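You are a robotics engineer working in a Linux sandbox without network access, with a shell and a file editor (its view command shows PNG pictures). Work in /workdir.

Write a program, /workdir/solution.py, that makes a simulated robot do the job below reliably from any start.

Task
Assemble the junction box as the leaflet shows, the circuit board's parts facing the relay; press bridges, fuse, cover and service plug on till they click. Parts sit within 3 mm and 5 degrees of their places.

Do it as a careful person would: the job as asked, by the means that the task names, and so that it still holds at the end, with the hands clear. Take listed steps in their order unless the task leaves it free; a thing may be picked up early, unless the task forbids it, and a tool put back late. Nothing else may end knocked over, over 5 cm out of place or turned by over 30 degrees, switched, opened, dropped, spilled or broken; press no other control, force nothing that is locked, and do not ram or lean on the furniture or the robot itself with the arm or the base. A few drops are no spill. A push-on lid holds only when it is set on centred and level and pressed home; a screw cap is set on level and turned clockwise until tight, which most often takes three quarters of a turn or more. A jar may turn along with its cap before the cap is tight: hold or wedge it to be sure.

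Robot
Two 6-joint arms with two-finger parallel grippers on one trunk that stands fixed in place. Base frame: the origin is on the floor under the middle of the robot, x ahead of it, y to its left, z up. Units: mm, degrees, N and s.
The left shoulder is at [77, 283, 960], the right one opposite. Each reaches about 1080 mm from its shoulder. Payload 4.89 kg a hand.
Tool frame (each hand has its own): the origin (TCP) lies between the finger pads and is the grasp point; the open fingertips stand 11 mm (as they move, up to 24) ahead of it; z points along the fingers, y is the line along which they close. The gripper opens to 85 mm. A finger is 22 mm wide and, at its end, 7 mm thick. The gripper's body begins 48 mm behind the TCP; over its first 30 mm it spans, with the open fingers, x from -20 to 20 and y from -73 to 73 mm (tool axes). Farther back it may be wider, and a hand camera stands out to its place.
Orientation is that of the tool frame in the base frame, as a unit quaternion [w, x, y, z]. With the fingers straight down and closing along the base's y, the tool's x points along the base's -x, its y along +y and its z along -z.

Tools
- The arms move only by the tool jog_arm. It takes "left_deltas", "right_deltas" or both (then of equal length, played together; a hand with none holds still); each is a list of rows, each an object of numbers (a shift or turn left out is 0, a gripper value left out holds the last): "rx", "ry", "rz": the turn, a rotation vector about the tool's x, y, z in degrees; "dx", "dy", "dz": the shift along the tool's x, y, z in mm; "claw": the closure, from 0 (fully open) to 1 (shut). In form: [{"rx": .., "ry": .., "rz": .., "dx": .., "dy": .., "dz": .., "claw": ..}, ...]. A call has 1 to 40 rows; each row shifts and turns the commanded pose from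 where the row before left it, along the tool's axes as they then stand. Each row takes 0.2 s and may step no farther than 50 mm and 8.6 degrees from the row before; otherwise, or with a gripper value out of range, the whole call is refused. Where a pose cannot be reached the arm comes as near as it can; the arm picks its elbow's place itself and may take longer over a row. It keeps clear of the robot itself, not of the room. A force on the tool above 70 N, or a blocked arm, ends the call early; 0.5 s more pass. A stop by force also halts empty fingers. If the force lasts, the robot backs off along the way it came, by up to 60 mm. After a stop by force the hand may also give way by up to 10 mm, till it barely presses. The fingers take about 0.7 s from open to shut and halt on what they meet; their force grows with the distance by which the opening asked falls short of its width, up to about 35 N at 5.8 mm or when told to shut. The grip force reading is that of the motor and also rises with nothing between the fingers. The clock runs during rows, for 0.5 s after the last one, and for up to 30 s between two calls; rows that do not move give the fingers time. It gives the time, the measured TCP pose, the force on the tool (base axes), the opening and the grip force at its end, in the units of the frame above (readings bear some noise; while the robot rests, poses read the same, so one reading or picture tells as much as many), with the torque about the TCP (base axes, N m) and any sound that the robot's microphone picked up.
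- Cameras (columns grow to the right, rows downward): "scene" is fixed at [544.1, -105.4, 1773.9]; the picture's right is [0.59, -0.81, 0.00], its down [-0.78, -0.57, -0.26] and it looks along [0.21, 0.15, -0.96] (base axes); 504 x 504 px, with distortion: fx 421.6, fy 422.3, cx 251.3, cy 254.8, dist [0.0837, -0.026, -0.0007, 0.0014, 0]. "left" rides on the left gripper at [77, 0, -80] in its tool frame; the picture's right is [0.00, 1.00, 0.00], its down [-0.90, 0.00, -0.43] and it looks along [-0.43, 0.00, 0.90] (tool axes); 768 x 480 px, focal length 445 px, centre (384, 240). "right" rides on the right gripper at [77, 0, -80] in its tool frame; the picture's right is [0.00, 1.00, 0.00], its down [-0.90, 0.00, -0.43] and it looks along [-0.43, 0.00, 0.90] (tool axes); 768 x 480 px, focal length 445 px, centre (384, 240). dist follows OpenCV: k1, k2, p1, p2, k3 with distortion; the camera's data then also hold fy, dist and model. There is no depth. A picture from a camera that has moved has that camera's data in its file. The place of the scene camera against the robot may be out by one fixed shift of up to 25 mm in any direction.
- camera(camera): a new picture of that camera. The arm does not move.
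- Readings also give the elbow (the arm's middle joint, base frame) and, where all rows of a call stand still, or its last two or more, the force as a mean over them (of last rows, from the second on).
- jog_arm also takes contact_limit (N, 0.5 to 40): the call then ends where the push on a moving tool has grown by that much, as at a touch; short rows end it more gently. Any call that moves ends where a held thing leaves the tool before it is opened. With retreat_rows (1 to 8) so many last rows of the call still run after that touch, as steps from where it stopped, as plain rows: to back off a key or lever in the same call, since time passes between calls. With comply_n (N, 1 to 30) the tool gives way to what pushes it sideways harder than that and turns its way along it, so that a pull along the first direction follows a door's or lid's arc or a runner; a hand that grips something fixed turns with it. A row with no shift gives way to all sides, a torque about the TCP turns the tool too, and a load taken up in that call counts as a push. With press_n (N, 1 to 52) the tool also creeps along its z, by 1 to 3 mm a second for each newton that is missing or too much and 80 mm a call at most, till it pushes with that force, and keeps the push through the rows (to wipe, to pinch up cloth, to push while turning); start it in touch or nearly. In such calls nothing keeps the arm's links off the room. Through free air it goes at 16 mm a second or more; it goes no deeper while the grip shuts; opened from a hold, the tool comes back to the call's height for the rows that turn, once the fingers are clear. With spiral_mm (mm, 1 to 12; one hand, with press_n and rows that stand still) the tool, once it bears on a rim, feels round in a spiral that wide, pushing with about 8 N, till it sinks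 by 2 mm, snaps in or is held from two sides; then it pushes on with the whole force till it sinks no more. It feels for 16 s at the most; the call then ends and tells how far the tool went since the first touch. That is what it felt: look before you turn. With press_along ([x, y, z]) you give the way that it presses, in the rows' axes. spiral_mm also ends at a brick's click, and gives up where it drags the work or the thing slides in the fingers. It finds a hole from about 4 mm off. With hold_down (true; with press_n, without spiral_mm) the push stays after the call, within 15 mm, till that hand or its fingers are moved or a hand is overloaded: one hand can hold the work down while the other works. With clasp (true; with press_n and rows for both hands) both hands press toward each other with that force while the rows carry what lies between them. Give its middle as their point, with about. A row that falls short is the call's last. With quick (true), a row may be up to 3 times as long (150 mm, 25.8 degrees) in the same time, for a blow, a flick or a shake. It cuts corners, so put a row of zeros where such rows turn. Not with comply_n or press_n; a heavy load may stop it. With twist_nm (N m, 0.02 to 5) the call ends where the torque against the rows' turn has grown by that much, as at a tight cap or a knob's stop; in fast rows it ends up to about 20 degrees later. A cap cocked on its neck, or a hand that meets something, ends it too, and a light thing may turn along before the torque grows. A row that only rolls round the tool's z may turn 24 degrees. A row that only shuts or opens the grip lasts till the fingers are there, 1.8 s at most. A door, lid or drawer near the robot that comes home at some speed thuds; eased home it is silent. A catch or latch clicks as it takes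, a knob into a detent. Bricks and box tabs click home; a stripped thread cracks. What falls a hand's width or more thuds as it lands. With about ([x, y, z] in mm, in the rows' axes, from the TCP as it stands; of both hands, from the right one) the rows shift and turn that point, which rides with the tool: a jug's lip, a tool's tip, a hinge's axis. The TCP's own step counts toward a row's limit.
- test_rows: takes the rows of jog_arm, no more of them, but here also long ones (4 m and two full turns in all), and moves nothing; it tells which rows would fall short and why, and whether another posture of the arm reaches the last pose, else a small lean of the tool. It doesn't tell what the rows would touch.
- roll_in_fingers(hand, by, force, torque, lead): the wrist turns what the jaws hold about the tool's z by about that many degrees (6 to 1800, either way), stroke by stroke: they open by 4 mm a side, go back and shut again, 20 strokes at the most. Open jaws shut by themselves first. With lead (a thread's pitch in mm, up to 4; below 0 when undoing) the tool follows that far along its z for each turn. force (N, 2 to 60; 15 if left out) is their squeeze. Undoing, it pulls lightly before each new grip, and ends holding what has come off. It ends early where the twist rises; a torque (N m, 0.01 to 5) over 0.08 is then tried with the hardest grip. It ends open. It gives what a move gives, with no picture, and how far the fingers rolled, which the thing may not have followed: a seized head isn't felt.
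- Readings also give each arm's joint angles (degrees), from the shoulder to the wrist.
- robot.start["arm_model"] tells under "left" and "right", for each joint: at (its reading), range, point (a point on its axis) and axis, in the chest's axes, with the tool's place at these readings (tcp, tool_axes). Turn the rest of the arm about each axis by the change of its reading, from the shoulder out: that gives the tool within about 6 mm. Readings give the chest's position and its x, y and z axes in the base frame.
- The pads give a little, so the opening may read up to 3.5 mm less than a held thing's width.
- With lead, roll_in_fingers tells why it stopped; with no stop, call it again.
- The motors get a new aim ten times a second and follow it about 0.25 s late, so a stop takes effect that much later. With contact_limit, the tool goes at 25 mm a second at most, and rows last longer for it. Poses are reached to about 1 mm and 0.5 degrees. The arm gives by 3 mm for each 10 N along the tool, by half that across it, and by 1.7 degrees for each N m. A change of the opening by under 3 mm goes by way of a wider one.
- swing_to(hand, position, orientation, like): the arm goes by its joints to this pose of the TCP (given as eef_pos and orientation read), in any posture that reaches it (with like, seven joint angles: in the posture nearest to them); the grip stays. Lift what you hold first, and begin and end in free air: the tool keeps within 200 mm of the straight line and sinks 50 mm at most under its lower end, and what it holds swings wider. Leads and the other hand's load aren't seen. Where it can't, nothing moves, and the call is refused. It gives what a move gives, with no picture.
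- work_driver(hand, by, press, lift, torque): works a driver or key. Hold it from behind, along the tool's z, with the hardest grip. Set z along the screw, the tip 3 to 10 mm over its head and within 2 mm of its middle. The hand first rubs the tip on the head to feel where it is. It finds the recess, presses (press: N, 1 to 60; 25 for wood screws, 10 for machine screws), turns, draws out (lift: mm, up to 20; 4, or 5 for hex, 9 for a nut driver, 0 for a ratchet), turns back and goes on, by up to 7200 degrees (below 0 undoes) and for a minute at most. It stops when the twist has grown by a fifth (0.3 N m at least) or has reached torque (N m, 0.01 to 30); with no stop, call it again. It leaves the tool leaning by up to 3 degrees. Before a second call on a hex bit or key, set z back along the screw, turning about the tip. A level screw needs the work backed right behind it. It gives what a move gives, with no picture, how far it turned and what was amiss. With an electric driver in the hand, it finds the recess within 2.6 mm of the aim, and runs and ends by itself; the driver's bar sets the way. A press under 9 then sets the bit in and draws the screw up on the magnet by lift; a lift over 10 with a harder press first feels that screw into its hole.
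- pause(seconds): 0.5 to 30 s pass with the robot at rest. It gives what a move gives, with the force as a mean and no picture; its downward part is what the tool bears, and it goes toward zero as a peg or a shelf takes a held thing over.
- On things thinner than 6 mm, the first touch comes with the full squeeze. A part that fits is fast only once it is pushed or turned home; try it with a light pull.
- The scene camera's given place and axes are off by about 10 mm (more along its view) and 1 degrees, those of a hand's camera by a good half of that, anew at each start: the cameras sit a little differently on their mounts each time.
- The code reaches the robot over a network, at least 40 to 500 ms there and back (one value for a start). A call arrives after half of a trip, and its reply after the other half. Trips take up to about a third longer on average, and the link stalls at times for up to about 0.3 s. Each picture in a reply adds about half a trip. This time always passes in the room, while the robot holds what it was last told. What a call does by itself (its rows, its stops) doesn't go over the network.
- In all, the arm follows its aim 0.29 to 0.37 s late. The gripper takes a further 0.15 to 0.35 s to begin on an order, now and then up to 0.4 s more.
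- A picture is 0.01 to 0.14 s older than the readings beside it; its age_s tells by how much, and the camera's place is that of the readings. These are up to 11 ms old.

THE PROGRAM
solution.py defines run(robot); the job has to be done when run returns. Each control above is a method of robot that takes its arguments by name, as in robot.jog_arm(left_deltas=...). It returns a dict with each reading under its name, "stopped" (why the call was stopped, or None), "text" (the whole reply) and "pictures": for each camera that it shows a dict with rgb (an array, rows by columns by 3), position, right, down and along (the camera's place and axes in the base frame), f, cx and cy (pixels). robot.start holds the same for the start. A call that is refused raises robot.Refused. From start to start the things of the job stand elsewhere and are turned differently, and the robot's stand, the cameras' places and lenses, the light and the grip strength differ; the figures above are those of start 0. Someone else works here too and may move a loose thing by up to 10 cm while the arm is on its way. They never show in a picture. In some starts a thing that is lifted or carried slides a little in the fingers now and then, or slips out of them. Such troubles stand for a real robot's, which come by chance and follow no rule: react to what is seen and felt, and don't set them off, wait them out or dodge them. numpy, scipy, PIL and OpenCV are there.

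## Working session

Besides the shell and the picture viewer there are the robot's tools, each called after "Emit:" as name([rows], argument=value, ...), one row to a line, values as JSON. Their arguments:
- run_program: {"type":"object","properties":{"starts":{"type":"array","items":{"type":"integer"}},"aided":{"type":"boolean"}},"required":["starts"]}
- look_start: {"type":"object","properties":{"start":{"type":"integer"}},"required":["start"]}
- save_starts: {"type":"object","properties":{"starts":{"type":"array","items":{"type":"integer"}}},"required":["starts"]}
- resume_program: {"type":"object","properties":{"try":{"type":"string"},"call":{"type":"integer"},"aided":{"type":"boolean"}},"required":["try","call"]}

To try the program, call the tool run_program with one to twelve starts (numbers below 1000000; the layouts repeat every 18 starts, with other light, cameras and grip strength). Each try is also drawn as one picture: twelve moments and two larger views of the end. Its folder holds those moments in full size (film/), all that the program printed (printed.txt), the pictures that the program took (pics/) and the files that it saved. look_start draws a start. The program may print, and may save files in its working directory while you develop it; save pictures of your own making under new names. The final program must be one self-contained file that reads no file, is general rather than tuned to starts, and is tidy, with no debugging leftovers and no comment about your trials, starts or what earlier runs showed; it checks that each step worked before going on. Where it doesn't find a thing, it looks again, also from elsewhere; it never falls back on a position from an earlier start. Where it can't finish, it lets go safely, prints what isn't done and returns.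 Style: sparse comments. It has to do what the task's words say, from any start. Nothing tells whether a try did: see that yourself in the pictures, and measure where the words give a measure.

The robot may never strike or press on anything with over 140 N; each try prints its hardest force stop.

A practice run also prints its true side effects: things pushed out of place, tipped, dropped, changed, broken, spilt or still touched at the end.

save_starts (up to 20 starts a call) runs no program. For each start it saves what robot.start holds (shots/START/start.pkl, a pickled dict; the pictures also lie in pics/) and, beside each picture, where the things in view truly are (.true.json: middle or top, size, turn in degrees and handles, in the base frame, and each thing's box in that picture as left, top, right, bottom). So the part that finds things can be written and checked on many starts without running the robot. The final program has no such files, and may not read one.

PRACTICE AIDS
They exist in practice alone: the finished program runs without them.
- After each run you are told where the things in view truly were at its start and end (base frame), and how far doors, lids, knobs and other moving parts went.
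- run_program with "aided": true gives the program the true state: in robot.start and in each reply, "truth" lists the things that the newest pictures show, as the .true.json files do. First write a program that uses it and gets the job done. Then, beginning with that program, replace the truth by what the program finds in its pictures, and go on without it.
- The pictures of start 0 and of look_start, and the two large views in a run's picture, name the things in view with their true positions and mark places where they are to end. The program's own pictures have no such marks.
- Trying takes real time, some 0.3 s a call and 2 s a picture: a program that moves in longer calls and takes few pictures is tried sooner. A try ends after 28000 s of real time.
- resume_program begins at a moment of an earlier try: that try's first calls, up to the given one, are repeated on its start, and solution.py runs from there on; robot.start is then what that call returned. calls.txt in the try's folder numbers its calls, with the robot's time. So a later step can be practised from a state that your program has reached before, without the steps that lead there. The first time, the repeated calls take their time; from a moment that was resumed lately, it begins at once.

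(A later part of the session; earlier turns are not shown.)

```bash
cd /workdir && cat src/5_job.py
```

```text
# ---------------------------------------------------------------- the job

MOST_STEPS = 24  # for one seat
SLOT = 3.6      # the width of the board's slot
SAG = 30.0      # how much lower a load may hang when its hold is in doubt


class Job:
    def __init__(self, robot):
        readings = dict(robot.start)
        self.arms = left, right = [Arm(robot, side, readings) for side in ("left", "right")]
        left.partner, right.partner = right, left
        self.robot, self.bench = robot, Bench()
        self.upset = False
        self.missing = []       # (kind, where it was last known to be)
        _STATE["job"] = self  #D

    def move(self, arm, goal):
        if not arm.partner.load and apart(arm.partner.aim, arm.partner.rest)[0] > 30:
            arm.partner.travel(route(self.bench, arm.partner, arm.partner.rest))
        arm.travel(route(self.bench, arm, goal))

    # ------------------------------------------------------------ looking round

    def overview(self):
        """Pictures of the whole bench, from high over it."""
        views = []
        for arm in self.arms:
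            for x, y, tilt in ((560, 390, -20), (740, 390, -5), (740, 130, -5), (560, 130, -20)):
                T = aimed(np.array([x, y * arm.outward, self.bench.floor + 420]), 0, tilt, 0)
                self.move(arm, T)
                views.append((arm, arm.look()))
        return views

    def survey(self):
        bench = self.bench
        for arm in self.arms:
            arm.travel([shifted(arm.aim, z=max(arm.rest[2, 3] - 100 - arm.aim[2, 3], 0)), arm.rest])
        views = self.overview()
        bases = [base for _, view in views for base in bench.note_large(view)]
        if not bases:
            raise Trouble("the base was not found")
        bench.base = max(bases, key=lambda base: base.score)
        self.calibrate()
        bench.loose = []
        for arm, view in views:
            view.T = view.given @ arm.mount
            bench.note_large(view)
        bench.outline = bench_outline([view for _, view in views], bench.floor, *REACH)
        for _, view in views:
            bench.note_small(view, *REACH)
        log_things(bench)  #D

    def calibrate(self):
        """Finds how the hand cameras sit, and the base's pose, from its lettering seen from all round."""
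        bench, views = self.bench, []
        for arm in self.arms[::-1]:
            target = apply(bench.base.T, [0, 0, 20])
            heading = arm.posture(shifted(downward(0), *target))[2]
            for turn, tilts, reach in ((0, (-22,), 340), (0, (18,), 260), (-80, (0, -20), 250), (-150, (-22, -35), 270),
                                       (80, (12, -5, -20), 300), (150, (-5, -22, -35), 250)):
                for tilt in tilts:
                    T = aimed(target, heading + turn, tilt, reach)
                    if arm.reaches(T, 10) and bench.rooms(arm, [T], WIDEST)[0] > 30:
                        self.move(arm, T)
                        views.append((arm, arm.look()))
                        break
        guess, x = bench.base.T, np.zeros(16)
        scales = np.array([8, 8, 8, .6, .6, .6] * 2 + [20, 20, 20, 5])

        def solution(x):
            return {arm: screw(x[6 * k:6 * k + 6]) for k, arm in enumerate(self.arms)}, guess @ pose(*x[12:])

        def misses(x):
            mounts, base = solution(x)
            return np.concatenate([(view.project(apply(base, LETTERS[k]), view.given @ mounts[arm])[0] - pixel) / 0.4
                                   for arm, view, k, pixel in seen] + [x / scales])

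        for slack in (26, 5):
            seen = [(arm, view, *letter) for arm, view in views for letter in read_letters(view, bench.base.T, slack=slack).items()]
            if min(sum(sight[0] is arm for sight in seen) for arm in self.arms) < 8:
                raise Trouble("the base's lettering was not read")
            result = least_squares(misses, x, loss="soft_l1", x_scale=scales)
            x = result.x
            mounts, bench.base.T = solution(x)
            for arm, view in views:
                arm.mount = mounts[arm]
                view.T = view.given @ arm.mount
        log("calibration", len(views), len(seen), x.round(2), "rms", (0.4 * result.fun[:-16].std()).round(2))  #D
        if np.median(abs(result.fun[:-16])) > 2:
            raise Trouble("the pictures of the base do not agree")
        bench.floor = bench.base.T[2, 3]

    def look_at(self, target, reach, merit, arms=None):
        """A picture of a point, from where it has the most merit and is easy to take."""
        options = []
        for tilts, arm in product(((0, 15, -15), (30, -30, 45, -45)), arms or self.arms):
            heading = arm.posture(shifted(downward(0), *target))[2]
            for turn, tilt in product(range(-160, 161, 40), tilts if 0 in tilts or len(options) < 6 else ()):
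                T = aimed(target, heading + turn, tilt, reach)
                if arm.reaches(T, 15) and self.bench.rooms(arm, [T], None if arm.load else WIDEST)[0] > 25:
                    effort = abs(turn) / 400 + abs(tilt) / 100 + sum(apart(arm.aim, T)) / 1500
                    options.append((merit(arm.view(T)) - effort, arm, T))
        if not options:
            raise Trouble("there is no place to look from")
        _, arm, T = max(options, key=lambda option: option[0])
        self.move(arm, T)
        if not arm.load and arm.gap < WIDEST - 5:
            arm.open_to(WIDEST)
        return arm.look()

    def look_round(self, target, reach, count, arms=None):
        views = []

        def merit(view):
            clear = view.sees(target[None], others=self.bench.shapes())[0]
            return min([norm(view.eye - old.eye) / 100 for old in views] + [2.5]) + 2 * clear

        for _ in range(count):
            views.append(self.look_at(target, reach, merit, arms))
        return views

    def hiding_base(self, view):
        loads = [(arm.load.kind.boxes, view.tool @ arm.load.T) for arm in self.arms if arm.load and arm.load.kind is not COVER]
        return self.bench.shapes([self.bench.base]) + loads

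    def find_base(self, part=None, unlike=()):
        """Reads the base's pose anew; gives the picture, which also shows the part."""
        bench, views = self.bench, list(unlike)

        def merit(view):
            shown = len(outline_points(view, part.kind.boxes, part.T, bench.shapes([part]))[0]) if part and tells_of(view, part) else 0
            letters = len(letters_due(view, bench.base.T, self.hiding_base(view)))
            return (0, 0, 3, 3.4, 3.5, 3.5)[letters] + np.sqrt(shown) / 2 + min([norm(view.eye - old.eye) / 70 for old in views] + [2])

        for reach in (240, 260, 340, 400):
            views.append(view := self.look_at(apply(bench.base.T, [0, 0, 25]), reach, merit, [arm for arm in self.arms if arm.load]))
            others = self.hiding_base(view)
            T = base_by_letters(view, bench.base.T, others, 5, 5, 2)
            if T is None:
                guesses = [base.T @ pose(yaw=turn) for base in spot_base(view, bench.floor, *REACH) for turn in (0, 180)]
                found = [T for guess in [bench.base.T, *guesses] if (T := base_by_letters(view, guess, others, 15, 15, 2)) is not None]
                T = base_by_letters(view, found[0], others, 5, 5, 2) if found else None
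            log("   base", None if T is None else brief(inv(bench.base.T) @ T), len(letters_due(view, bench.base.T, others)))  #D
            if T is not None:
                bench.move_base(T)
                return view
        raise Trouble("the base was not found again")

    # ------------------------------------------------------------ finding a part

    def search(self, kind, near):
        """Looks for a part in any pose: round a place, and then wherever the bench shows its colour."""
        bench = self.bench
        if self.search_round(kind, near):
            return
        views, known = [view for _, view in self.overview()], bench.things
        for view in views:
            bench.note_large(view)
            bench.note_small(view, *REACH)
        new = [thing for thing in bench.all_of(kind) if thing not in known]
        bench.loose = [thing for thing in bench.loose if thing not in new]
        places = [thing.middle[:2] for thing in new] + list(islice(Hunt(views, kind, bench, *REACH).likely_places(), 4))
        if not any(self.search_round(kind, place) for place in places):
            raise Trouble(f"no {kind.name} was found")

    def search_round(self, kind, near):
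        bench = self.bench
        homes = [shifted(bench.base.T @ seat.T, z=seat.entry * share) for seat in SEATS for share in (0, 0.6)
                 if seat.kind is kind and seat not in bench.fitted]
        guesses = [T for T in homes if norm(T[:2, 3] - near) < 80]
        for reach, span in ((300, 170), (240, 70)) if kind is not COVER else ((430, 260), (400, 200)):
            views = self.look_round(np.array([*near, bench.floor + 25]), reach, 4)
            bench.refresh(views, near, span)
            if kind is COVER:
                thing = make_out_cover(views, bench.shapes())
            else:
                thing = Hunt(views, kind, bench, near - span, near + span).find(guesses)
            log("   made out", thing and (thing.middle, brief(thing.T), round(float(thing.score), 2)), truth_of(kind))  #D
            if not thing:
                return False
            if norm(thing.middle[:2] - near) < 60 and thing.score > 0.55:
                break
            near, guesses = thing.middle[:2], [thing.T]
        if kind is BOARD and (turned := board_way_round(views, thing.T, bench.shapes())) is not None:
            thing.T = turned
        if kind in MARKS:
            views.append(self.look_at(thing.middle, 200, lambda view: 4 * abs(unit(view.eye - thing.middle) @ thing.T[:3, 1])
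                                      * view.sees(thing.middle[None], others=bench.shapes())[0]))
            thing.T = right_way_up(views, kind, thing.T, bench.shapes())
        if thing.T[2, 2] > 0.997 and abs(thing.T[2, 3] - bench.floor) < 2.5:
            T = pose(*thing.T[:2, 3], bench.floor, yaw_of(thing.T))
            thing.T, _ = fit(views, kind, T, T, [1, 1, 0, 0, 0, 1], bench.shapes())
        thing.views, thing.score = views, 0.9
        self.take_in(thing)
        return True

    def take_in(self, thing):
        """A part that was found is loose, unless it sits in its seat."""
        bench = self.bench
        for seat, turn in product(SEATS, (0, 180) if thing.kind.symmetric else (0,)):
            home = bench.base.T @ seat.T @ pose(yaw=turn)
            off = inv(home) @ thing.T
            shift, lean = (4, 13) if seat.kind is BOARD else (2.5, 4)
            if seat.kind is thing.kind and seat not in bench.fitted and norm(off[:2, 3]) < shift and norm(turn_of(off)) < lean \
                    and off[2, 3] < (seat.entry - 4 if seat.clicks else 2):
                bench.fitted[seat] = Thing(seat.kind, home)
                if seat.kind is BOARD:
                    self.prop_up(seat)
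                elif seat.clicks:
                    self.press(seat)
                self.inspect(seat)
                return
        bench.loose.append(thing)

    def find_board(self):
        """Takes in the board where it stands in its holder."""
        bench = self.bench
        for holder in bench.all_of(HOLDER)[:1]:
            views = self.look_round(holder.middle, 250, 2)
            for view in views:
                bench.note_near(view, holder.middle[:2])
            holder.kind, T = EMPTY_HOLDER, holder.T @ pose(z=4)
            T, share = fit(views, BARE_BOARD, T, T, [3, 1, 0, 3, 0, 2], bench.shapes())
            log("   board", share, brief(T))  #D
            if share > 0.5 and (T := board_way_round(views, T, bench.shapes())) is not None:
                bench.loose.append(Thing(BOARD, T, 0.9, views=views))
            else:
                self.missing.append((BOARD, holder.middle[:2]))
        bench.board_is_out = True
        bench.loose = [thing for thing in bench.loose if thing.kind is not HOLDER]

    def choose(self, seat):
        """The best plan for any of the loose parts that suit the seat."""
        bench = self.bench
        things = bench.all_of(seat.kind)[:bench.wanted().count(seat.kind)]
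        for most in (18, 42):
            if plans := [plan for thing in things if (plan := make_plan(bench, self.arms, thing, seat, most))]:
                return min(plans, key=lambda plan: plan.cost - 1000 * (not bench.stands(plan.thing)))
        for thing in things:
            self.lose(thing)
        raise Trouble(f"the {seat.kind.name} can't be gripped where it lies")

    def lose(self, thing):
        self.bench.loose = [other for other in self.bench.loose if other is not thing]
        self.missing.append((thing.kind, thing.middle[:2]))

    # ------------------------------------------------------------ picking up

    def measure(self, thing, views):
        """Corrects a part's pose by pictures; the last of them has to show it about where it was."""
        bench, kind = self.bench, thing.kind
        others = bench.shapes([thing])
        for some in (views[-1:], views):
            if bench.stands(thing):
                T, share = fit(some, kind, thing.T, thing.T, [3, 3, 0, 0, 0, 2], others)
            else:
                T, share = fit(some, kind, thing.T, thing.T @ pose(*kind.middle), [1, 1, 1, 1, 1, 1], others)
            log("   measured", brief(T), "share", share, "moved", brief(inv(thing.T) @ T))  #D
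            if share < (0.55 if bench.stands(thing) else 0.3):
                self.lose(thing)
                raise Trouble(f"the {kind.name} is not where it was")
        thing.T = T

    def pick(self, plan):
        arm, grip, thing, bench = plan.arm, plan.grip, plan.thing, self.bench
        near = grip.depth + 12

        def tool(back):
            return thing.T @ grip.T @ pose(z=-back)

        backs = [back for back in ((170, 140, 110, 80) if thing.kind is COVER else (110, 90, 70, 50))
                 if back > near and arm.reaches(tool(back)) and bench.rooms(arm, [tool(back)], WIDEST)[0] > 10]
        if arm.gap < WIDEST - 5:
            arm.open_to(WIDEST)
        self.move(arm, tool(backs[0] if backs else near + 10))
        views = [*thing.views, arm.look()]
        bench.note_near(views[-1], thing.middle[:2])
        self.measure(thing, views)
        arm.open_to(plan.opening)
        arm.settle(tool(near))
        self.measure(thing, [*views, arm.look()])
        if apart(arm.aim, tool(near))[0] > 1:
            arm.settle(tool(near - 2))
        arm.creep(tool(0), 4, 6)
        if apart(arm.T, tool(0))[0] > 3:
            self.lose(thing)
            raise Trouble(f"the fingers met something on the way to the {thing.kind.name}")
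        arm.open_to(0)
        log("   gap", arm.gap, "force", arm.force, "off", brief(inv(tool(0)) @ arm.T))  #D
        if not max(grip.width - 4, 0.7) < arm.gap < grip.width + 2.5:
< truncated lines 294-306 >
...lf.let_go(arm.partner)
        else:
            self.lift(arm, thing)

    def lift(self, arm, thing):
        """Lifts a part clear of its neighbours, and puts it back if it slides."""
        poses = [T for z in range(25, 100, 8) if arm.reaches(T := shifted(arm.aim, z=z))] or [shifted(arm.aim, z=25)]
        reply = arm.creep(poses[np.argmax(self.bench.rooms(arm, poses) > 8)], 4, 12)
        log("   lifted", reply["stopped"], arm.gap, arm.force)  #D
        if self.follow_slide(arm) > 4 or reply["stopped"]:
            self.lower(arm, thing.T)
            raise Trouble(f"the {thing.kind.name} did not come up as it should")

    def follow_slide(self, arm, view=None):
        """Corrects the load's pose by as much as it has slid down in the fingers; gives that."""
        load = arm.load
        if not arm.holding:
            raise Trouble(f"the {load.kind.name} slipped out")
        if load.doubtful:
            return 0.0
        view, others = view or arm.look(), self.bench.shapes()
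        down = unit(view.tool[:3, 1] * view.tool[2, 1] - UP)
        slides = np.arange(-6, 28, 0.5)
        poses = [shifted(view.tool @ load.seen, *slide * down) for slide in slides]
        scores = np.array([level_evidence(view, load.kind, T, others) for T in poses]) - 0.003 * abs(slides)
        best = scores.argmax()
        log("   hold", slides[best], scores[best], scores[slides == 0], truth_held(arm))  #D
        if abs(arm.gap - load.gap) > 2.5 or (scores[best] < 0.2 and load.kind is not BOARD):
            load.T, load.doubtful = inv(view.tool) @ shifted(view.tool @ load.T, z=-SAG), True
            return SAG
        if abs(slides[best]) < 2 or scores[best] < max(0.3, scores[slides == 0][0] + 0.2):
            return 0.0
        T = poses[best]
        if slides[best] > 8:
            T, _ = fit([view], load.kind, T, view.tool @ pose(z=20), [.7, 0, 1, 0, 2.5, 0], others)
        change = inv(view.tool) @ T @ inv(load.seen)
        load.T, load.seen = change @ load.T, change @ load.seen
        return slides[best]

    def hand_over(self, giver, seat):
        """Turns a board that was taken flat upright, for the other hand to take by its top."""
        bench, taker = self.bench, giver.partner
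        for _ in range(2):
            self.move(giver, meeting(bench, giver, seat))
            own = giver.look()
            board = Thing(BOARD, own.tool @ giver.load.T, 0.9)
            bench.loose.append(board)
            try:
                views = [own, *self.look_round(board.middle, 230, 3, [taker])]
            finally:
                bench.loose.remove(board)
            fingers = own.blockers
            for freedom in (4, 1.5):
                board.T, share = fit(views, BARE_BOARD, board.T, board.T @ pose(*BOARD.middle), [freedom] * 6, fingers)
            log("   offered", share, brief(inv(own.tool @ giver.load.T) @ board.T), truth_of(BOARD))  #D
            if share < 0.4 or not giver.holding:
                break
            if (turned := board_way_round(views, board.T, fingers)) is not None:
                board.T = turned
            board.views = views
            giver.load.T = giver.load.seen = inv(own.tool) @ board.T
            if plans := list(direct_plans(bench, [taker], board, board.T, seat, 45)):
                bench.loose.append(board)
                try:
                    self.pick(plan := min(plans, key=lambda plan: plan.cost))
                finally:
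                    self.missing, bench.loose = [], [thing for thing in bench.loose if thing is not board]
                return plan
        raise Trouble("the circuit board was not handed over")

    # ------------------------------------------------------------ putting down

    def let_go(self, arm):
        load, arm.load = arm.load, None
        arm.open_to(load.opening)
        arm.creep(arm.aim @ pose(z=-load.depth - 15), 5)

    def lower(self, arm, goal):
        """Lowers the load till it rests, and lets go."""
        thing = Thing(arm.load.kind, goal, 0.9)
        arm.creep(shifted(goal, z=-6 - SAG * arm.load.doubtful) @ inv(arm.load.T), 2, 4)
        log("   set down", brief(inv(goal) @ arm.T @ arm.load.T))  #D
        if arm.holding and not arm.load.doubtful and self.bench.stands(thing) and max(apart(arm.T @ arm.load.T, goal)) < 3:
            self.bench.loose.append(thing)
        else:
            self.lose(thing)
        self.let_go(arm)

    def set_down(self, arm, goal):
        self.move(arm, shifted(goal, z=20) @ inv(arm.load.T))
        self.follow_slide(arm)
        self.lower(arm, goal)

    def insert(self, plan, seat):
        arm, load, bench, hover = plan.arm, plan.arm.load, self.bench, seat.hover

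        def tool(height, aside=(0, 0)):
            return shifted(bench.base.T @ pose(*aside) @ plan.seated, z=height) @ inv(load.T)

        def height():
            return (inv(bench.base.T @ plan.seated) @ arm.T @ load.T)[2, 3]

        def state(name):  #D
            log("  ", name, brief(inv(bench.base.T @ plan.seated) @ arm.T @ load.T), arm.force, arm.gap, (arm.readings["stopped"] or "")[15:55], "snap" * arm.clicked)  #D
        for aside in ((0, 0), (0, 0), (0, 1.2), (0, -1.2), (2, 0), (-2, 0)):
            self.move(arm, tool(hover))
            view = arm.look()
            self.follow_slide(arm, view)
            others = self.hiding_base(view)
            T = base_by_letters(view, bench.base.T, others, 5, 0.5, 1)
            log("   hover base", None if T is None else brief(inv(bench.base.T) @ T), len(letters_due(view, bench.base.T, others)))  #D
            if T is not None:
                bench.move_base(T)
            elif len(letters_due(view, bench.base.T, others)):
                self.find_base()
                self.move(arm, tool(hover))
                self.follow_slide(arm)
            if load.doubtful:
                raise Trouble(f"the {seat.kind.name} has slid too far in the fingers")
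            arm.settle(tool(hover if seat.kind is COVER else seat.entry + 9, aside))
            arm.clicked = False
            arm.creep(tool(-3, aside), 1.5, 10)
            state("down")  #D
            if not arm.holding or (height() > 2 and not arm.clicked):
                self.follow_slide(arm)
            if arm.clicked or height() < (seat.entry - 3 if seat.clicks else 2 + 7 * (seat.kind is BOARD)):
                break
            arm.creep(tool(hover, aside), 3)
            self.find_base()
        else:
            raise Trouble(f"the {seat.name} does not go in")
        for limit in (20, 30):
            if seat.clicks and not arm.clicked:
                arm.creep(tool(-16, aside), 1.5, limit)
                state(f"press {limit}")  #D
        bench.fitted[seat] = Thing(seat.kind, bench.base.T @ plan.seated)
        if seat.kind is BOARD:
            arm.creep(shifted(arm.aim, z=-12), 0.7, 3)
        if plan.grip.width < THIN:
            self.rock(arm, seat)
        load.opening = min(plan.grip.width + 12, plan.opening)
        self.let_go(arm)
        if seat.kind is BOARD and plan.grip.width > THIN:
            self.prop_up(seat)
        elif seat.clicks and not arm.clicked:
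            self.press(seat)

    def rock(self, arm, seat):
        """The board tips toward its parts as far as its wide slot lets it, unless its foot stands against that wall.

        Loose fingers rock its top away, which levers the foot there, and bring it back upright."""
        seated = self.bench.base.T @ seat.T
        arm.open_to(7)
        tool = inv(seated) @ arm.T
        tip = apply(tool, corners(finger_boxes(arm.gap)))[..., 2].min() + 1
        arm.settle(seated @ shifted(tool, y=2 - tool[1, 3]))
        for y, limit in ((tip * np.tan(np.radians(14)) - SLOT / 2 + arm.gap / 2, 3), (0.9 - arm.gap / 2, None)):
            arm.creep(seated @ shifted(tool, y=y - tool[1, 3]), 1, limit)
            log("   rocked", round(y, 1), (inv(seated) @ arm.T)[:3, 3].round(1), arm.gap, round(tip, 1), arm.force, bool(arm.readings["stopped"]))  #D
        self.bench.fitted[seat].T = seated @ pose(y=-1, roll=1)

    def way_to(self, seat):
        """A hand that gets at a fitted part, and its pose there, if there is one."""
        part = self.bench.fitted[seat]
        return islice(((arm, part.T @ grip.T) for grip, arm in product(grips(seat.kind), self.arms)
                       if grip.cost < 45 and takes(self.bench, arm, grip, part.T, part)), 1)

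    def prop_up(self, seat):
        """Sets the board upright where it leans in its slot."""
        for arm, tool in self.way_to(seat):
            self.move(arm, shifted(tool, z=50))
            arm.open_to(28)
            arm.settle(shifted(tool, z=28))
            if not arm.creep(tool, 3, 4)["stopped"]:
                self.rock(arm, seat)
                arm.open_to(14)
            arm.creep(shifted(arm.aim, z=35), 5)

    def press(self, seat):
        """Presses a part home with the shut fingertips."""
        for arm, tool in self.way_to(seat):
            _, _, y, _, top = seat.kind.grips[0]
            tool[:3, 3] = apply(self.bench.fitted[seat].T, [0, y, top]) - fingertip(0) * tool[:3, 2]
            self.move(arm, shifted(tool, z=seat.entry + 25))
            arm.open_to(0)
            arm.settle(shifted(tool, z=seat.entry + 10))
            arm.clicked = False
            arm.creep(shifted(tool, z=-20), 1.5, 40)
            log("   pressed", brief(inv(tool) @ arm.T), arm.readings["stopped"], arm.clicked)  #D
            arm.creep(shifted(tool, z=seat.entry + 25), 5)

    def shows_seated(self, seat, view):
        part, top = self.bench.fitted[seat], [0, 0, seat.kind.size[2]]
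        others, freedom = self.bench.shapes([part]), [.6, .3, .4, 4, .3, .5] if seat.kind is BOARD else [.6, .6, .6, .5, .5, .7]
        T, share = fit([view], seat.kind, part.T, part.T @ pose(z=seat.entry), freedom, others)
        log("   seated", seat.name, brief(inv(part.T) @ T), share, truth_of(seat.kind, part.middle))  #D
        if seat.kind is BOARD:
            way = board_way_round([view], T, others)
            if not tells_of(view, part) or (way is not None and apart(way, T)[1] > 90):
                return False
        return share > 0.4 and norm(apply(T, top) - apply(part.T, top)) < 2.3

    def inspect(self, *seats):
        """Each part has to show in its seat, from one side or another."""
        bench, views = self.bench, []
        for seat in sorted(seats, key=lambda seat: seat.kind is not BOARD):
            own = []
            while not any(self.shows_seated(seat, view) for view in own[-1:] or views):
                if len(own) == 3:
                    self.lose(bench.fitted.pop(seat))
                    raise Trouble(f"the {seat.name} is not in its seat")
                own.append(self.find_base(bench.fitted[seat], own))
            views += own

    # ------------------------------------------------------------ the steps

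    def put_away(self, arm):
        """Sets the load down: where it hangs if it is ill held over a free place or can't be carried off, else in the open."""
        bench, load = self.bench, arm.load
        load.mishaps += 1
        self.follow_slide(arm)
        thing = Thing(load.kind, arm.T @ load.T)
        below = shifted(thing.T, z=bench.floor - apply(thing.T, load.kind.points)[:, 2].min())
        free = bench.gaps(np.pad(apply(below, load.kind.skin), ((0, 0), (0, 1)))).min() > 15
        grip = min(grips(load.kind), key=lambda grip: sum(apart(grip.T, inv(load.T))))
        goal = None if load.mishaps > 3 or (load.doubtful and free) else next(free_places(bench, arm, grip, thing), None)
        if goal is None:
            self.lower(arm, below)
        else:
            if arm.reaches(higher := shifted(arm.aim, z=25)) and arm.T[2, 3] < bench.floor + 130:
                arm.creep(higher, 3, 12)
            self.set_down(arm, goal)

    def free_hands(self):
        """After a mishap: notes what was dropped, backs the empty hands off and sets down what is still held."""
        bench = self.bench
        for arm in sorted(self.arms, key=lambda arm: arm.holding):
            if arm.holding:
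                self.put_away(arm)
                continue
            if arm.load:
                self.missing.append((arm.load.kind, apply(arm.T @ arm.load.T, arm.load.kind.middle)[:2]))
                arm.load = None
            if arm.T[2, 3] < bench.floor + 130:
                arm.creep(arm.aim @ pose(z=-50), 6)

    def step(self, seat):
        bench = self.bench
        checkpoint(self, seat.name)  #D
        if seat.kind is BOARD and not bench.board_is_out:
            self.find_board()
        if self.missing or not bench.all_of(seat.kind):
            kind, near = self.missing.pop() if self.missing else (seat.kind, bench.base.middle[:2])
            if not bench.has_all(kind):
                self.find_base()
                self.search(kind, near)
            return
        if seat.kind is COVER and bench.stands(bench.all_of(COVER)[0]):
            self.inspect(*bench.fitted)
        plan = self.choose(seat)
        log(seat.name, plan.arm.side, "grip", plan.grip.cost, "direct" if plan.seated is not None else "staged", brief(plan.thing.T))  #D
        plan.arm.failures[plan.grip] += 1
        self.pick(plan)
        if plan.staged is not None:
            self.set_down(plan.arm, plan.staged)
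        else:
            self.insert(self.hand_over(plan.arm, seat) if plan.seated is None else plan, seat)
            self.inspect(seat)
        plan.arm.failures.clear()

    def attempt(self, action, *arguments):
        """Whether an action went through; after a mishap the hands are freed first."""
        try:
            if self.upset:
                self.free_hands()
                self.upset = False
            action(*arguments)
        except (Trouble, self.robot.Refused, ArithmeticError, LookupError, ValueError, cv2.error) as trouble:
            print(f"Mishap: {trouble}")
            log("TROUBLE", trouble if isinstance(trouble, Trouble) else __import__("traceback").format_exc())  #D
            self.upset = True
        return not self.upset

    def open_seats(self):
        return [seat for seat in SEATS if seat not in self.bench.fitted]

    def assemble(self):
        steps = Counter()
        while (seats := self.open_seats()) and steps[seats[0]] < MOST_STEPS:
            steps[seats[0]] += 1
            self.attempt(self.step, seats[0])

    def withdraw(self):
        for arm in self.arms:
            self.move(arm, arm.rest)

    def finish(self):
        """Leaves the hands empty and clear, and tells what is not done."""
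        self.upset |= any(arm.load for arm in self.arms)
        any(self.attempt(self.withdraw) for _ in range(4))
        seats = self.open_seats()
        print("Not done: " + ", ".join(seat.name for seat in seats) if seats else "The junction box is assembled.")


def run(robot):
    job = Job(robot)
    if any(job.attempt(job.survey) for _ in range(3)):
        job.assemble()
    job.finish()
```

```bash
cd /workdir && cat src/4_plan.py; cat dev/t_synth.py
```

```text
# ---------------------------------------------------------------- what stands on the bench

SMALL = (CONTACTOR, BRIDGE, FUSE, RESISTOR, RELAY, PLUG, HOLDER)
REACH = np.array([330.0, -750.0]), np.array([1200.0, 750.0])
BENCH_GUESS = 740.0


def between(balls, others):
    """The room between each of many balls and a set of others."""
    return (cdist(balls[:, :3], others[:, :3]) - others[:, 3]).min(1) - balls[:, 3]


class Bench:
    """The things seen so far, and the room that they leave."""

    def __init__(self):
        self.floor = BENCH_GUESS
        self.outline = None     # corners of its top, anticlockwise
        self.base = None
        self.loose = []
        self.fitted = {}        # seat: the Thing in it
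        self.board_is_out = False

    @property
    def things(self):
        return [thing for thing in (self.base, *self.fitted.values(), *self.loose) if thing]

    def move_base(self, T):
        for thing in self.fitted.values():
            thing.T = T @ inv(self.base.T) @ thing.T
        self.base.T = T

    def shapes(self, but=()):
        """What can hide other things; the cover is clear."""
        return [(thing.kind.boxes, thing.T) for thing in self.things if thing not in but and thing.kind is not COVER]

    def all_of(self, kind):
        return sorted((thing for thing in self.loose if thing.kind is kind), key=lambda thing: -thing.score)

    def inland(self, points):
        """How far points lie inside the bench's edge."""
        inward = unit(np.roll(self.outline, -1, 0) - self.outline)[:, ::-1] * [-1, 1]
        return ((points[..., None, :2] - self.outline) * inward).sum(-1).min(-1)

    def stands(self, thing):
        return thing.T[2, 2] > 0.9999 and abs(thing.T[2, 3] - self.floor) < 1

    def gaps(self, balls, but=()):
        """The room between each ball and the things, as far as that is small."""
        centres, radii = balls[:, :3], balls[:, 3]
        gaps = np.full(len(balls), np.inf)
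        for thing in self.things:
            if thing not in but:
                points = apply(thing.T, thing.kind.points)
                near = np.flatnonzero(centres[:, 2] - radii < points[:, 2].max() + 35)
                for k in (0, 1):
                    near = near[abs(centres[near, k] - thing.middle[k]) - radii[near] < abs(points[:, k] - thing.middle[k]).max() + 35]
                if len(near):
                    gaps[near] = np.minimum(gaps[near], distance(thing.kind.boxes, apply(inv(thing.T), centres[near])) - thing.blur)
        return gaps - radii

    def rooms(self, arm, poses, gap=None, but=()):
        """For each pose of an arm, the least room between it and anything else."""
        balls = arm.body(poses, gap).reshape(-1, 4)
        gaps = np.minimum(self.gaps(balls, but), balls[:, 2] - balls[:, 3] - self.floor)
        if arm.partner.load:
            gaps = np.minimum(gaps, between(balls, arm.partner.body([arm.partner.aim], arm.partner.gap)[0]))
        return gaps.reshape(len(poses), -1).min(1)

    def wanted(self):
        """The kinds that still have to be somewhere on the bench, once for each part."""
        return [HOLDER if seat.kind is BOARD and not self.board_is_out else seat.kind for seat in SEATS if seat not in self.fitted]

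    def has_all(self, kind):
        return sum(thing.score > 0.7 for thing in self.all_of(kind)) >= self.wanted().count(kind)

    def refresh(self, views, near, span):
        """Follows standing things that may have been nudged."""
        for thing in self.loose:
            if self.stands(thing) and thing.kind is not LEAFLET and norm(thing.middle[:2] - near) < span:
                T, share = fit(views, thing.kind, thing.T, thing.T, [4, 4, 0, 0, 0, 3], self.shapes([thing]))
                thing.T = T if share > 0.55 else thing.T

    def note(self, view, seen, kinds, low, high):
        """Takes in what a picture shows, and doubts what it should show but does not."""
        for old in [thing for thing in self.loose if thing.kind in kinds and self.stands(thing)]:
            again = [new for new in seen if new.kind is old.kind and norm(new.middle - old.middle) < min(old.kind.radius, 30)]
            if again:
                new = again[0]
                seen.remove(new)
                if new.score > old.score - 0.15:
                    flip = new.kind.symmetric and apart(old.T, new.T)[1] > 90
                    old.T = new.T @ pose(yaw=180 * flip)
                old.score = max(old.score, new.score)
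            elif ((low + 40 < old.middle[:2]) & (old.middle[:2] < high - 40)).all() \
                    and view.sees(apply(old.T, old.kind.points), 12, self.shapes([old])).all():
                old.score -= 0.25
        self.loose = [thing for thing in self.loose if thing.score > 0.3] + seen
        for kind in kinds:
            for thing in self.all_of(kind)[self.wanted().count(kind):]:
                if thing.score < 0.7:
                    self.loose.remove(thing)

    def note_large(self, view):
        """Notes the leaflet and the cover; gives what looks like the base."""
        leaflets = self.all_of(LEAFLET) + spot_leaflet(view, self.floor, *REACH)
        self.loose = [thing for thing in self.loose if thing.kind is not LEAFLET] + sorted(leaflets, key=lambda thing: -thing.score)[:1]
        hidden = [hull for thing in self.all_of(LEAFLET) for hull in hulls(thing, 10)]
        if COVER in self.wanted():
            self.note(view, spot_cover(view, self.floor, *REACH, hidden), [COVER], *REACH)
        return spot_base(view, self.floor, *REACH, hidden)

    def note_small(self, view, low, high):
        kinds = [kind for kind in SMALL if kind in self.wanted()]
        hidden = [hull for thing in self.things if thing.kind not in SMALL or not self.stands(thing) for hull in hulls(thing, 3)]
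        seen = spot_parts(view, kinds, self.floor, low, high, hidden)
        self.note(view, [thing for thing in seen if self.inland(thing.middle) > -10], kinds, low, high)

    def note_near(self, view, at):
        if COVER in self.wanted() and all(map(self.stands, self.all_of(COVER))):
            self.note(view, spot_cover(view, self.floor, at - 320, at + 320), [COVER], at - 320, at + 320)
        self.note_small(view, at - 190, at + 190)


# ---------------------------------------------------------------- ways through the room

def route(bench, arm, goal):
    """Waypoints to the goal that keep clear of things and within reach; a load is carried low and over the bench."""
    start, margin = arm.aim, 18.0 if arm.load else 30.0
    low, high = sorted((start[2, 3], goal[2, 3]))
    tightest = bench.rooms(arm, [start, goal]).min()

    def tolls(poses):
        room = bench.rooms(arm, poses)
        toll = 1 + (np.maximum(margin - room, 0) / 2.5) ** 2
        if arm.load:
            toll += (poses[:, 2, 3] - low) / 30 + (np.maximum(arm.load.kind.radius + 60 - bench.inland(poses[:, :3, 3]), 0) / 20) ** 2
        free = arm.reaches(poses) | (norm(poses[:, :3, 3] - start[:3, 3], axis=1) < 2)
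        return np.where(free & (room > min(4, tightest - 1)), toll, np.inf)

    def straight(A, B):
        steps = arm.steps(A, B, 8, 4)
        return 8 * steps * tolls(arm.line(A, B, (np.arange(int(steps) + 1) + 0.5) / int(steps + 1))).mean()

    if straight(start, goal) <= 9 * arm.steps(start, goal, 8, 4):
        return [goal]

    # A lattice of poses: along the straight line, on many levels, and drawn in toward the shoulder.
    steps = arm.steps(start, goal, 14, 7)
    line = arm.line(start, goal, np.linspace(0, 1, int(steps) + 2))
    levels = np.unique(np.r_[np.arange(low, max(high + 40, bench.floor + 250), 12), high])
    inward = unit((arm.shoulder - line[:, :3, 3]) * [1, 1, 0])
    for pulls in (np.arange(0, 50, 16), np.arange(0, 300, 16)):
        nodes = np.tile(line[:, None, None], (1, len(levels), len(pulls), 1, 1))
        nodes[..., :3, 3] += pulls[:, None] * inward[:, None, None]
        nodes[..., 2, 3] = levels[:, None]
        toll = np.concatenate([tolls(layer.reshape(-1, 4, 4)) for layer in nodes])
        index = np.arange(len(toll)).reshape(nodes.shape[:3])
        nodes, padded = nodes.reshape(-1, 4, 4), np.pad(index, 1, "edge")
        edges = []
        for step in product((1, 2), (0, 1, 2), (0, 1, 2)):
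            a, b = index.ravel(), padded[tuple(slice(k, k + n) for k, n in zip(step, index.shape))].ravel()
            edges.append(a * len(toll) + b)
        a, b = np.divmod(np.unique(edges), len(toll))
        along = (a // index[0].size != b // index[0].size) * 14 * steps / (len(line) - 1)
        weights = (np.maximum(norm(nodes[a, :3, 3] - nodes[b, :3, 3], axis=1), along) + 0.01) * (toll[a] + toll[b]) / 2
        first, last = (index[k, levels.searchsorted(T[2, 3]), 0] for k, T in ((0, start), (-1, goal)))
        spent, before = dijkstra(coo_matrix((weights, (a, b)), (len(toll),) * 2), indices=first, return_predecessors=True)
        if np.isfinite(spent[last]):
            break
    else:
        raise Trouble(f"there is no free way for the {arm.side} arm")

    path = [last]
    while path[0] != first:
        path.insert(0, before[path[0]])
    waypoints = []
    while len(path) > 1:
        skip = next(k for k in range(len(path) - 1, 0, -1)
                    if k == 1 or straight(nodes[path[0]], nodes[path[k]]) < 1.08 * (spent[path[k]] - spent[path[0]]) + 5)
        path = path[skip:]
        waypoints.append(nodes[path[0]])
    return waypoints


# ---------------------------------------------------------------- ways to hold a part

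THIN = 5.0      # narrower grips hold the board by its faces


@dataclass(eq=False)
class Grip:
    T: np.ndarray           # the tool's pose on the part
    width: float
    cost: float
    depth: float            # how far the fingertips pass the part's nearest point
    rest: np.ndarray        # how the part is set down from this grip
    hands_over: bool = False

    def balls(self, play=0.0):
        """The hand, in the part's frame."""
        balls = hand_balls(self.width + play)
        return np.c_[apply(self.T, balls[:, :3]), balls[:, 3]]


@cache
def grips(kind):
    found = []

    def add(frame, tilt, width, past, cost, lands=0):
        """The fingers close along the frame's y; the face that lies at the tilt lands is on top when the part is set down."""
        for turned in (frame, frame @ pose(yaw=180)):
            T, rest = turned @ downward(0, tilt) @ pose(z=past - fingertip(width)), pose(pitch=lands) @ inv(turned)
            rest = np.eye(4) if rest[2, 2] > 0.9 else shifted(rest, z=-apply(rest, kind.points)[:, 2].min())
            grip = Grip(T, width, cost, fingertip(width) - apply(inv(T), kind.points)[:, 2].min(), rest)
            low = (apply(rest, grip.balls()[:, :3])[:, 2] - grip.balls()[:, 3]).min()
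            grip.rest = shifted(rest, z=max(2.5 - low, 0))
            if low > (-12 if kind is BOARD else 2):
                found.append(grip)

    for (rank, (turn, width, y, foot, top)), tilt in product(enumerate(kind.grips), range(-56, 57, 8)):
        tip = foot + 11 * abs(np.sin(np.radians(tilt)))
        for x in (0, 16, -16) if width < THIN else (0,):
            cost = abs(tilt) + 2 * (tilt < 0) + (50 if kind is BOARD else 25) * rank + abs(x)
            add(pose(x, y, (tip + top) / 2, turn), tilt, width, (top - tip) / 2 / np.cos(np.radians(tilt)), cost)
    if kind is BOARD:
        # For a board that lies flat: by its connector, or by two edges where they are raised; or by any edge that stands up.
        (length, _, height), tops = kind.size, [grip.balls(18) for grip in found if grip.cost < 35]
        for z in (20, 25):
            add(pose(-16, -0.8, z, roll=90) @ pose(yaw=90), 0, 22, -1.3, 80 + z)
        for side, lean, past, way in product(SIDES, (0, 20, -20), (6, 3.5), (0, 1, -1)):
            cost = 122 + abs(lean) / 2 - 2 * past
            add(pose(0, 0, height / 2 + 12 * way, 90), 90 * side + lean, length, past, cost + 8 * abs(way), 90 * side)
            add(pose(20 * way, 0, height / 2, pitch=90) @ pose(yaw=90), 90 * side + lean, height, past, cost + 10, 90 * side)
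        for pitch, edge in ((90, length), (-90, length), (180, height)):
            add(pose(z=height / 2, pitch=pitch) @ pose(z=edge / 2), 0, 1.6, 15, 150)
        for grip in found:
            grip.hands_over = grip.width > THIN and sum(between(top, grip.balls()).min() > 7 for top in tops) > 3
    elif kind is not COVER:
        # For a part on its side or on its head: grips that turn it a quarter upward, and ones that only move it into the open.
        for axis, side, past in product((0, 1), SIDES, (7, 3, 0, -2.5)):
            if past > 0 or axis or kind is not FUSE:
                for tilt, lands, cost in ((45, 0, 75), (57, 0, 79), (135, 90, 105), (147, 90, 109),
                                          (90, 90, 150), (110, 90, 170), (170, 180, 160)):
                    add(pose(*kind.middle, 90 - 90 * axis), side * tilt, kind.size[axis], past, cost - 3 * past, side * lands)
        for turn, tilt, past in product(range(0, 360, 90), (0, 20, -20), (7, 3, -2.5)):
            add(pose(*kind.middle, turn, roll=90), tilt, kind.size[2], past, 145 + abs(tilt) - 3 * past)
    return sorted(found, key=lambda grip: grip.cost)


@dataclass
class Plan:
    thing: Thing
    arm: Arm
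    grip: Grip
    opening: float
    cost: float
    seated: np.ndarray = None       # the part's pose on the base, if it goes straight there
    staged: np.ndarray = None       # else its pose on the bench; with neither it goes to the other hand


def takes(bench, arm, grip, T, thing=None):
    """The opening with which the arm can take a part at T or let go of it there, if any."""
    tool = T @ grip.T
    if tool[2, 2] < -0.5 and arm.reaches(np.array([tool, shifted(tool, z=25), tool @ pose(z=-grip.depth - 22)]), 2).all():
        poses = [tool @ pose(z=-back) for back in (0, 10, 25, 45, 70)]
        if bench.rooms(arm, poses[:1], grip.width, [thing])[0] > 2:
            for play in (18, 12, 7):
                if bench.rooms(arm, poses, min(grip.width + play, WIDEST), [thing]).min() > 2:
                    return min(grip.width + play, WIDEST)
    return None


def direct_plans(bench, arms, thing, T, seat, most):
    """Ways to take a part at T and seat it, with grips that cost at most so much."""
    for arm, grip in product(arms, grips(seat.kind)):
        if grip.cost <= most and (opening := takes(bench, arm, grip, T, thing)):
            for goal in [seat.T @ pose(yaw=turn) for turn in ((0, 180) if seat.kind.symmetric else (0,))]:
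                home = bench.base.T @ goal
                if arm.reaches(shifted(home @ grip.T, z=seat.hover), 4) and takes(bench, arm, grip, home, thing):
                    stretch, roll, _ = arm.posture(np.array([T, home]) @ grip.T)
                    strain = np.maximum(stretch - 700, 0).sum() / 15 + (abs(roll).sum() + np.ptp(roll)) / 60
                    risk = (grip.width + 18 - opening) / 2 + 5 * arm.failures[grip] ** 2
                    yield Plan(thing, arm, grip, opening, grip.cost + strain + risk, seated=goal)


def free_places(bench, arm, grip, thing):
    """Poses on the bench at which the arm can set a part down, the handiest first."""
    places = np.array([[x, y, bench.floor + 20] for x, y in product(range(480, 961, 30), range(-510, 511, 30))])
    places = places[bench.inland(places) > max(thing.kind.radius, 85)]
    places = places[bench.gaps(np.pad(places, ((0, 0), (0, 1)), constant_values=thing.kind.radius), [thing]) > 29]
    for place in sorted(places, key=lambda place: norm(place - thing.middle) + 0.7 * norm(place - bench.base.middle))[:90:2]:
        goals = [pose(*place[:2], bench.floor, yaw_of(thing.T) + turn) @ grip.rest for turn in range(0, 360, 45)]
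        yield from (goal for goal in sorted(goals, key=lambda goal: apart(goal, thing.T)[1]) if takes(bench, arm, grip, goal, thing))


def make_plan(bench, arms, thing, seat, most):
    """Straight to the seat if an arm can do that with a grip that costs at most so much, else by way of the bench or the other hand."""
    plans = list(direct_plans(bench, arms, thing, thing.T, seat, {BOARD: 84, COVER: 50}.get(seat.kind, most)))
    if plans and (seat.kind is not COVER or bench.stands(thing)):
        return min(plans, key=lambda plan: plan.cost)
    picks = [Plan(thing, arm, grip, opening, grip.cost + 50 + 5 * arm.failures[grip] ** 2) for grip, arm in product(grips(thing.kind), arms)
             if (opening := takes(bench, arm, grip, thing.T, thing))]
    if offers := [plan for plan in picks if plan.grip.hands_over]:
        return min(offers, key=lambda plan: plan.cost + norm(plan.arm.shoulder - thing.middle) / 10 + 20 * plan.grip.T[2, 0])

    def then_cost(T):
        if T[2, 2] > 0.9 and thing.kind is not BOARD:
            return min((then.cost for then in direct_plans(bench, arms, thing, T, seat, most - 8)), default=np.inf)
        if thing.kind is BOARD and abs(T[2, 1]) < 0.5:
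            return 0
        upward = [grip for grip in grips(thing.kind) if grip.hands_over or grip.rest[2, 2] > T[2, 2] + 0.5]
        return 0 if any(takes(bench, arm, grip, T, thing) for grip, arm in product(upward, arms)) else np.inf

    def needless_lean(plan):
        return norm(lean_and_yaw(thing.T @ plan.grip.T)[0]) * (plan.grip.rest[2, 2] < thing.T[2, 2] + 0.5)

    for plan in sorted(picks, key=lambda plan: plan.cost + needless_lean(plan))[:8]:
        least = np.inf
        for tried, place in enumerate(free_places(bench, plan.arm, plan.grip, thing)):
            if (cost := then_cost(place)) < least:
                plan.staged, least = place, cost
            if least < 12 + tried / 4:
                break
        if plan.staged is not None:
            return plan
    return None


def meeting(bench, giver, seat):
    """A pose at which a hand can offer the board to the other one, low and near and not over the base."""
    held, options = giver.load.T, []
    side = np.sign(held[2, 1])
    for x, y, lean, turn, spin in product(range(520, 901, 60), range(-350, 351, 70), (30, 15), (0, 30, 60, -30), (0, 15, -15)):
        heading = giver.posture(pose(x, y, bench.floor) @ downward(0))[2] - turn * giver.outward
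        for z in (85, 115, 150):
            T = pose(x, y, bench.floor + z, heading - 90 * side, roll=-lean * side) @ pose(pitch=spin) @ pose(*-BOARD.middle) @ inv(held)
            over_base = max(200 - norm(bench.base.middle[:2] - [x, y]), 0)
            options.append((apart(T, giver.aim)[0] + abs(y) / 2 + 3 * z + 3 * abs(spin) - lean + 2 * abs(turn - 30) + 2 * over_base, T))
    tools = np.array([T for _, T in sorted(options, key=lambda option: option[0])])
    tools = tools[giver.reaches(tools, 4) & giver.reaches(tools @ pose(z=-50)) & (bench.inland(tools[:, :3, 3]) > 110)]
    for tool in tools[np.minimum(bench.rooms(giver, tools), bench.rooms(giver, tools @ pose(z=-50))) > 16]:
        offered = giver.body([tool], giver.gap)[0]
        for plan in direct_plans(bench, [giver.partner], None, tool @ held, seat, 35):
            taking = giver.partner.body([tool @ held @ plan.grip.T @ pose(z=-back) for back in (0, 30, 60)], plan.opening)
            if between(taking.reshape(-1, 4), offered).min() > 6:
                return tool
    raise Trouble("there is no place for the hands to meet")
"""t_synth.py a b: dry planning on made-up layouts"""
import sys,pickle,time; sys.path.insert(0,'/workdir/dev')
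from show import *
import lib
lib.log=lambda *a:None
class R: pass
r=R(); r.start=pickle.load(open('/workdir/shots/0/start.pkl','rb'))
Arm.T=property(lambda s:s.__dict__.get('aim',np.eye(4)))
Arm.gap=property(lambda s:s.load.gap if s.load else 85.)
def world(seed):
    g=np.random.default_rng(seed); job=Job(r); b=job.bench; U=g.uniform
    for a in job.arms: a.aim=a.rest; a.camera=CAMERA
    x0=U(-70,110); y0=U(-90,110)
    b.outline=np.array([[420.+x0,-620+y0],[1100+x0,-620+y0],[1100+x0,620+y0],[420+x0,620+y0]])
    b.base=Thing(BASE,pose(700+x0+U(-45,45),40+y0+U(-20,20),740,U(-180,180)),1)
    b.loose=[Thing(LEAFLET,pose(945+x0+U(-10,10),60+y0+U(-100,100),740,-90+U(-5,5)),1,8.)]
    def put(kind,xs,ys,yaws,room):
        for _ in range(3000):
            t=Thing(kind,pose(U(*xs)+x0,U(*ys)+y0,740,U(*yaws)),.9)
            if b.gaps(np.pad(apply(t.T,kind.skin),((0,0),(0,1)))).min()>room: b.loose.append(t); return t
        raise LookupError
    put(COVER,(620,730),(280,400),(-180,180),35)
    h=put(HOLDER,(800,890),(200,330),(-125,-50),35); h.kind=EMPTY_HOLDER
    put(PLUG,(520,830),(0,420),(-180,180),30)
    for k in (CONTACTOR,CONTACTOR,BRIDGE,BRIDGE,FUSE,RESISTOR,RELAY): put(k,(510,930),(-420,120),(-180,180),24)
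    b.loose=[t for t in b.loose]+[Thing(BOARD,h.T@pose(z=4),.9)]; b.board_is_out=True
    return job
def go(job,arm,T):
    if not arm.partner.load and apart(arm.partner.aim,arm.partner.rest)[0]>30: route(job.bench,arm.partner,arm.partner.rest); arm.partner.aim=arm.partner.rest
    route(job.bench,arm,T); arm.aim=T
def dry(job):
    b=job.bench; notes=[]
    for seat in SEATS:
        job.now=seat.name
        for _ in range(4):
            p=job.choose(seat); arm,thing,grip=p.arm,p.thing,p.grip
            tool=lambda back: thing.T@grip.T@pose(z=-back)
            backs=[k for k in ((170,140,110,80) if thing.kind is COVER else (110,90,70,50)) if k>grip.depth+12 and arm.reaches(tool(k)) and b.rooms(arm,[tool(k)],WIDEST)[0]>10]
            job.now=seat.name+' approach'; go(job,arm,tool(backs[0] if backs else grip.depth+22)); arm.aim=tool(0); b.loose.remove(thing)
            arm.load=Load(thing.kind,inv(grip.T),inv(grip.T),grip.width,p.opening,grip.depth)
            poses=[T for z in range(25,100,8) if arm.reaches(T:=shifted(arm.aim,z=z))] or [shifted(arm.aim,z=25)]
            arm.aim=poses[np.argmax(b.rooms(arm,poses)>8)]
            goal=p.staged if p.staged is not None else b.base.T@p.seated
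            job.now=seat.name+' carry'; go(job,arm,shifted(goal,z=20 if p.staged is not None else seat.entry+(60 if seat.kind is COVER else 20))@grip.T)
            arm.load=None; arm.aim=goal@grip.T@pose(z=-grip.depth-15)
            if p.staged is None:
                b.fitted[seat]=Thing(seat.kind,goal)
                if grip.cost>20: notes.append(f'{seat.name}:{grip.cost}')
                break
            notes.append(seat.name+' staged'); b.loose.append(Thing(thing.kind,goal,.9))
        else: raise Trouble('loops')
    return notes
if __name__=='__main__':
  for seed in range(int(sys.argv[1]),int(sys.argv[2])):
    try: job=world(seed)
    except LookupError: continue
    try: n=dry(job); n and print(seed,'ok',n,flush=True)
    except Trouble as e: print(seed,'FAIL',job.now,e,'base',brief(job.bench.base.T)[[0,1,3]],flush=True)
```

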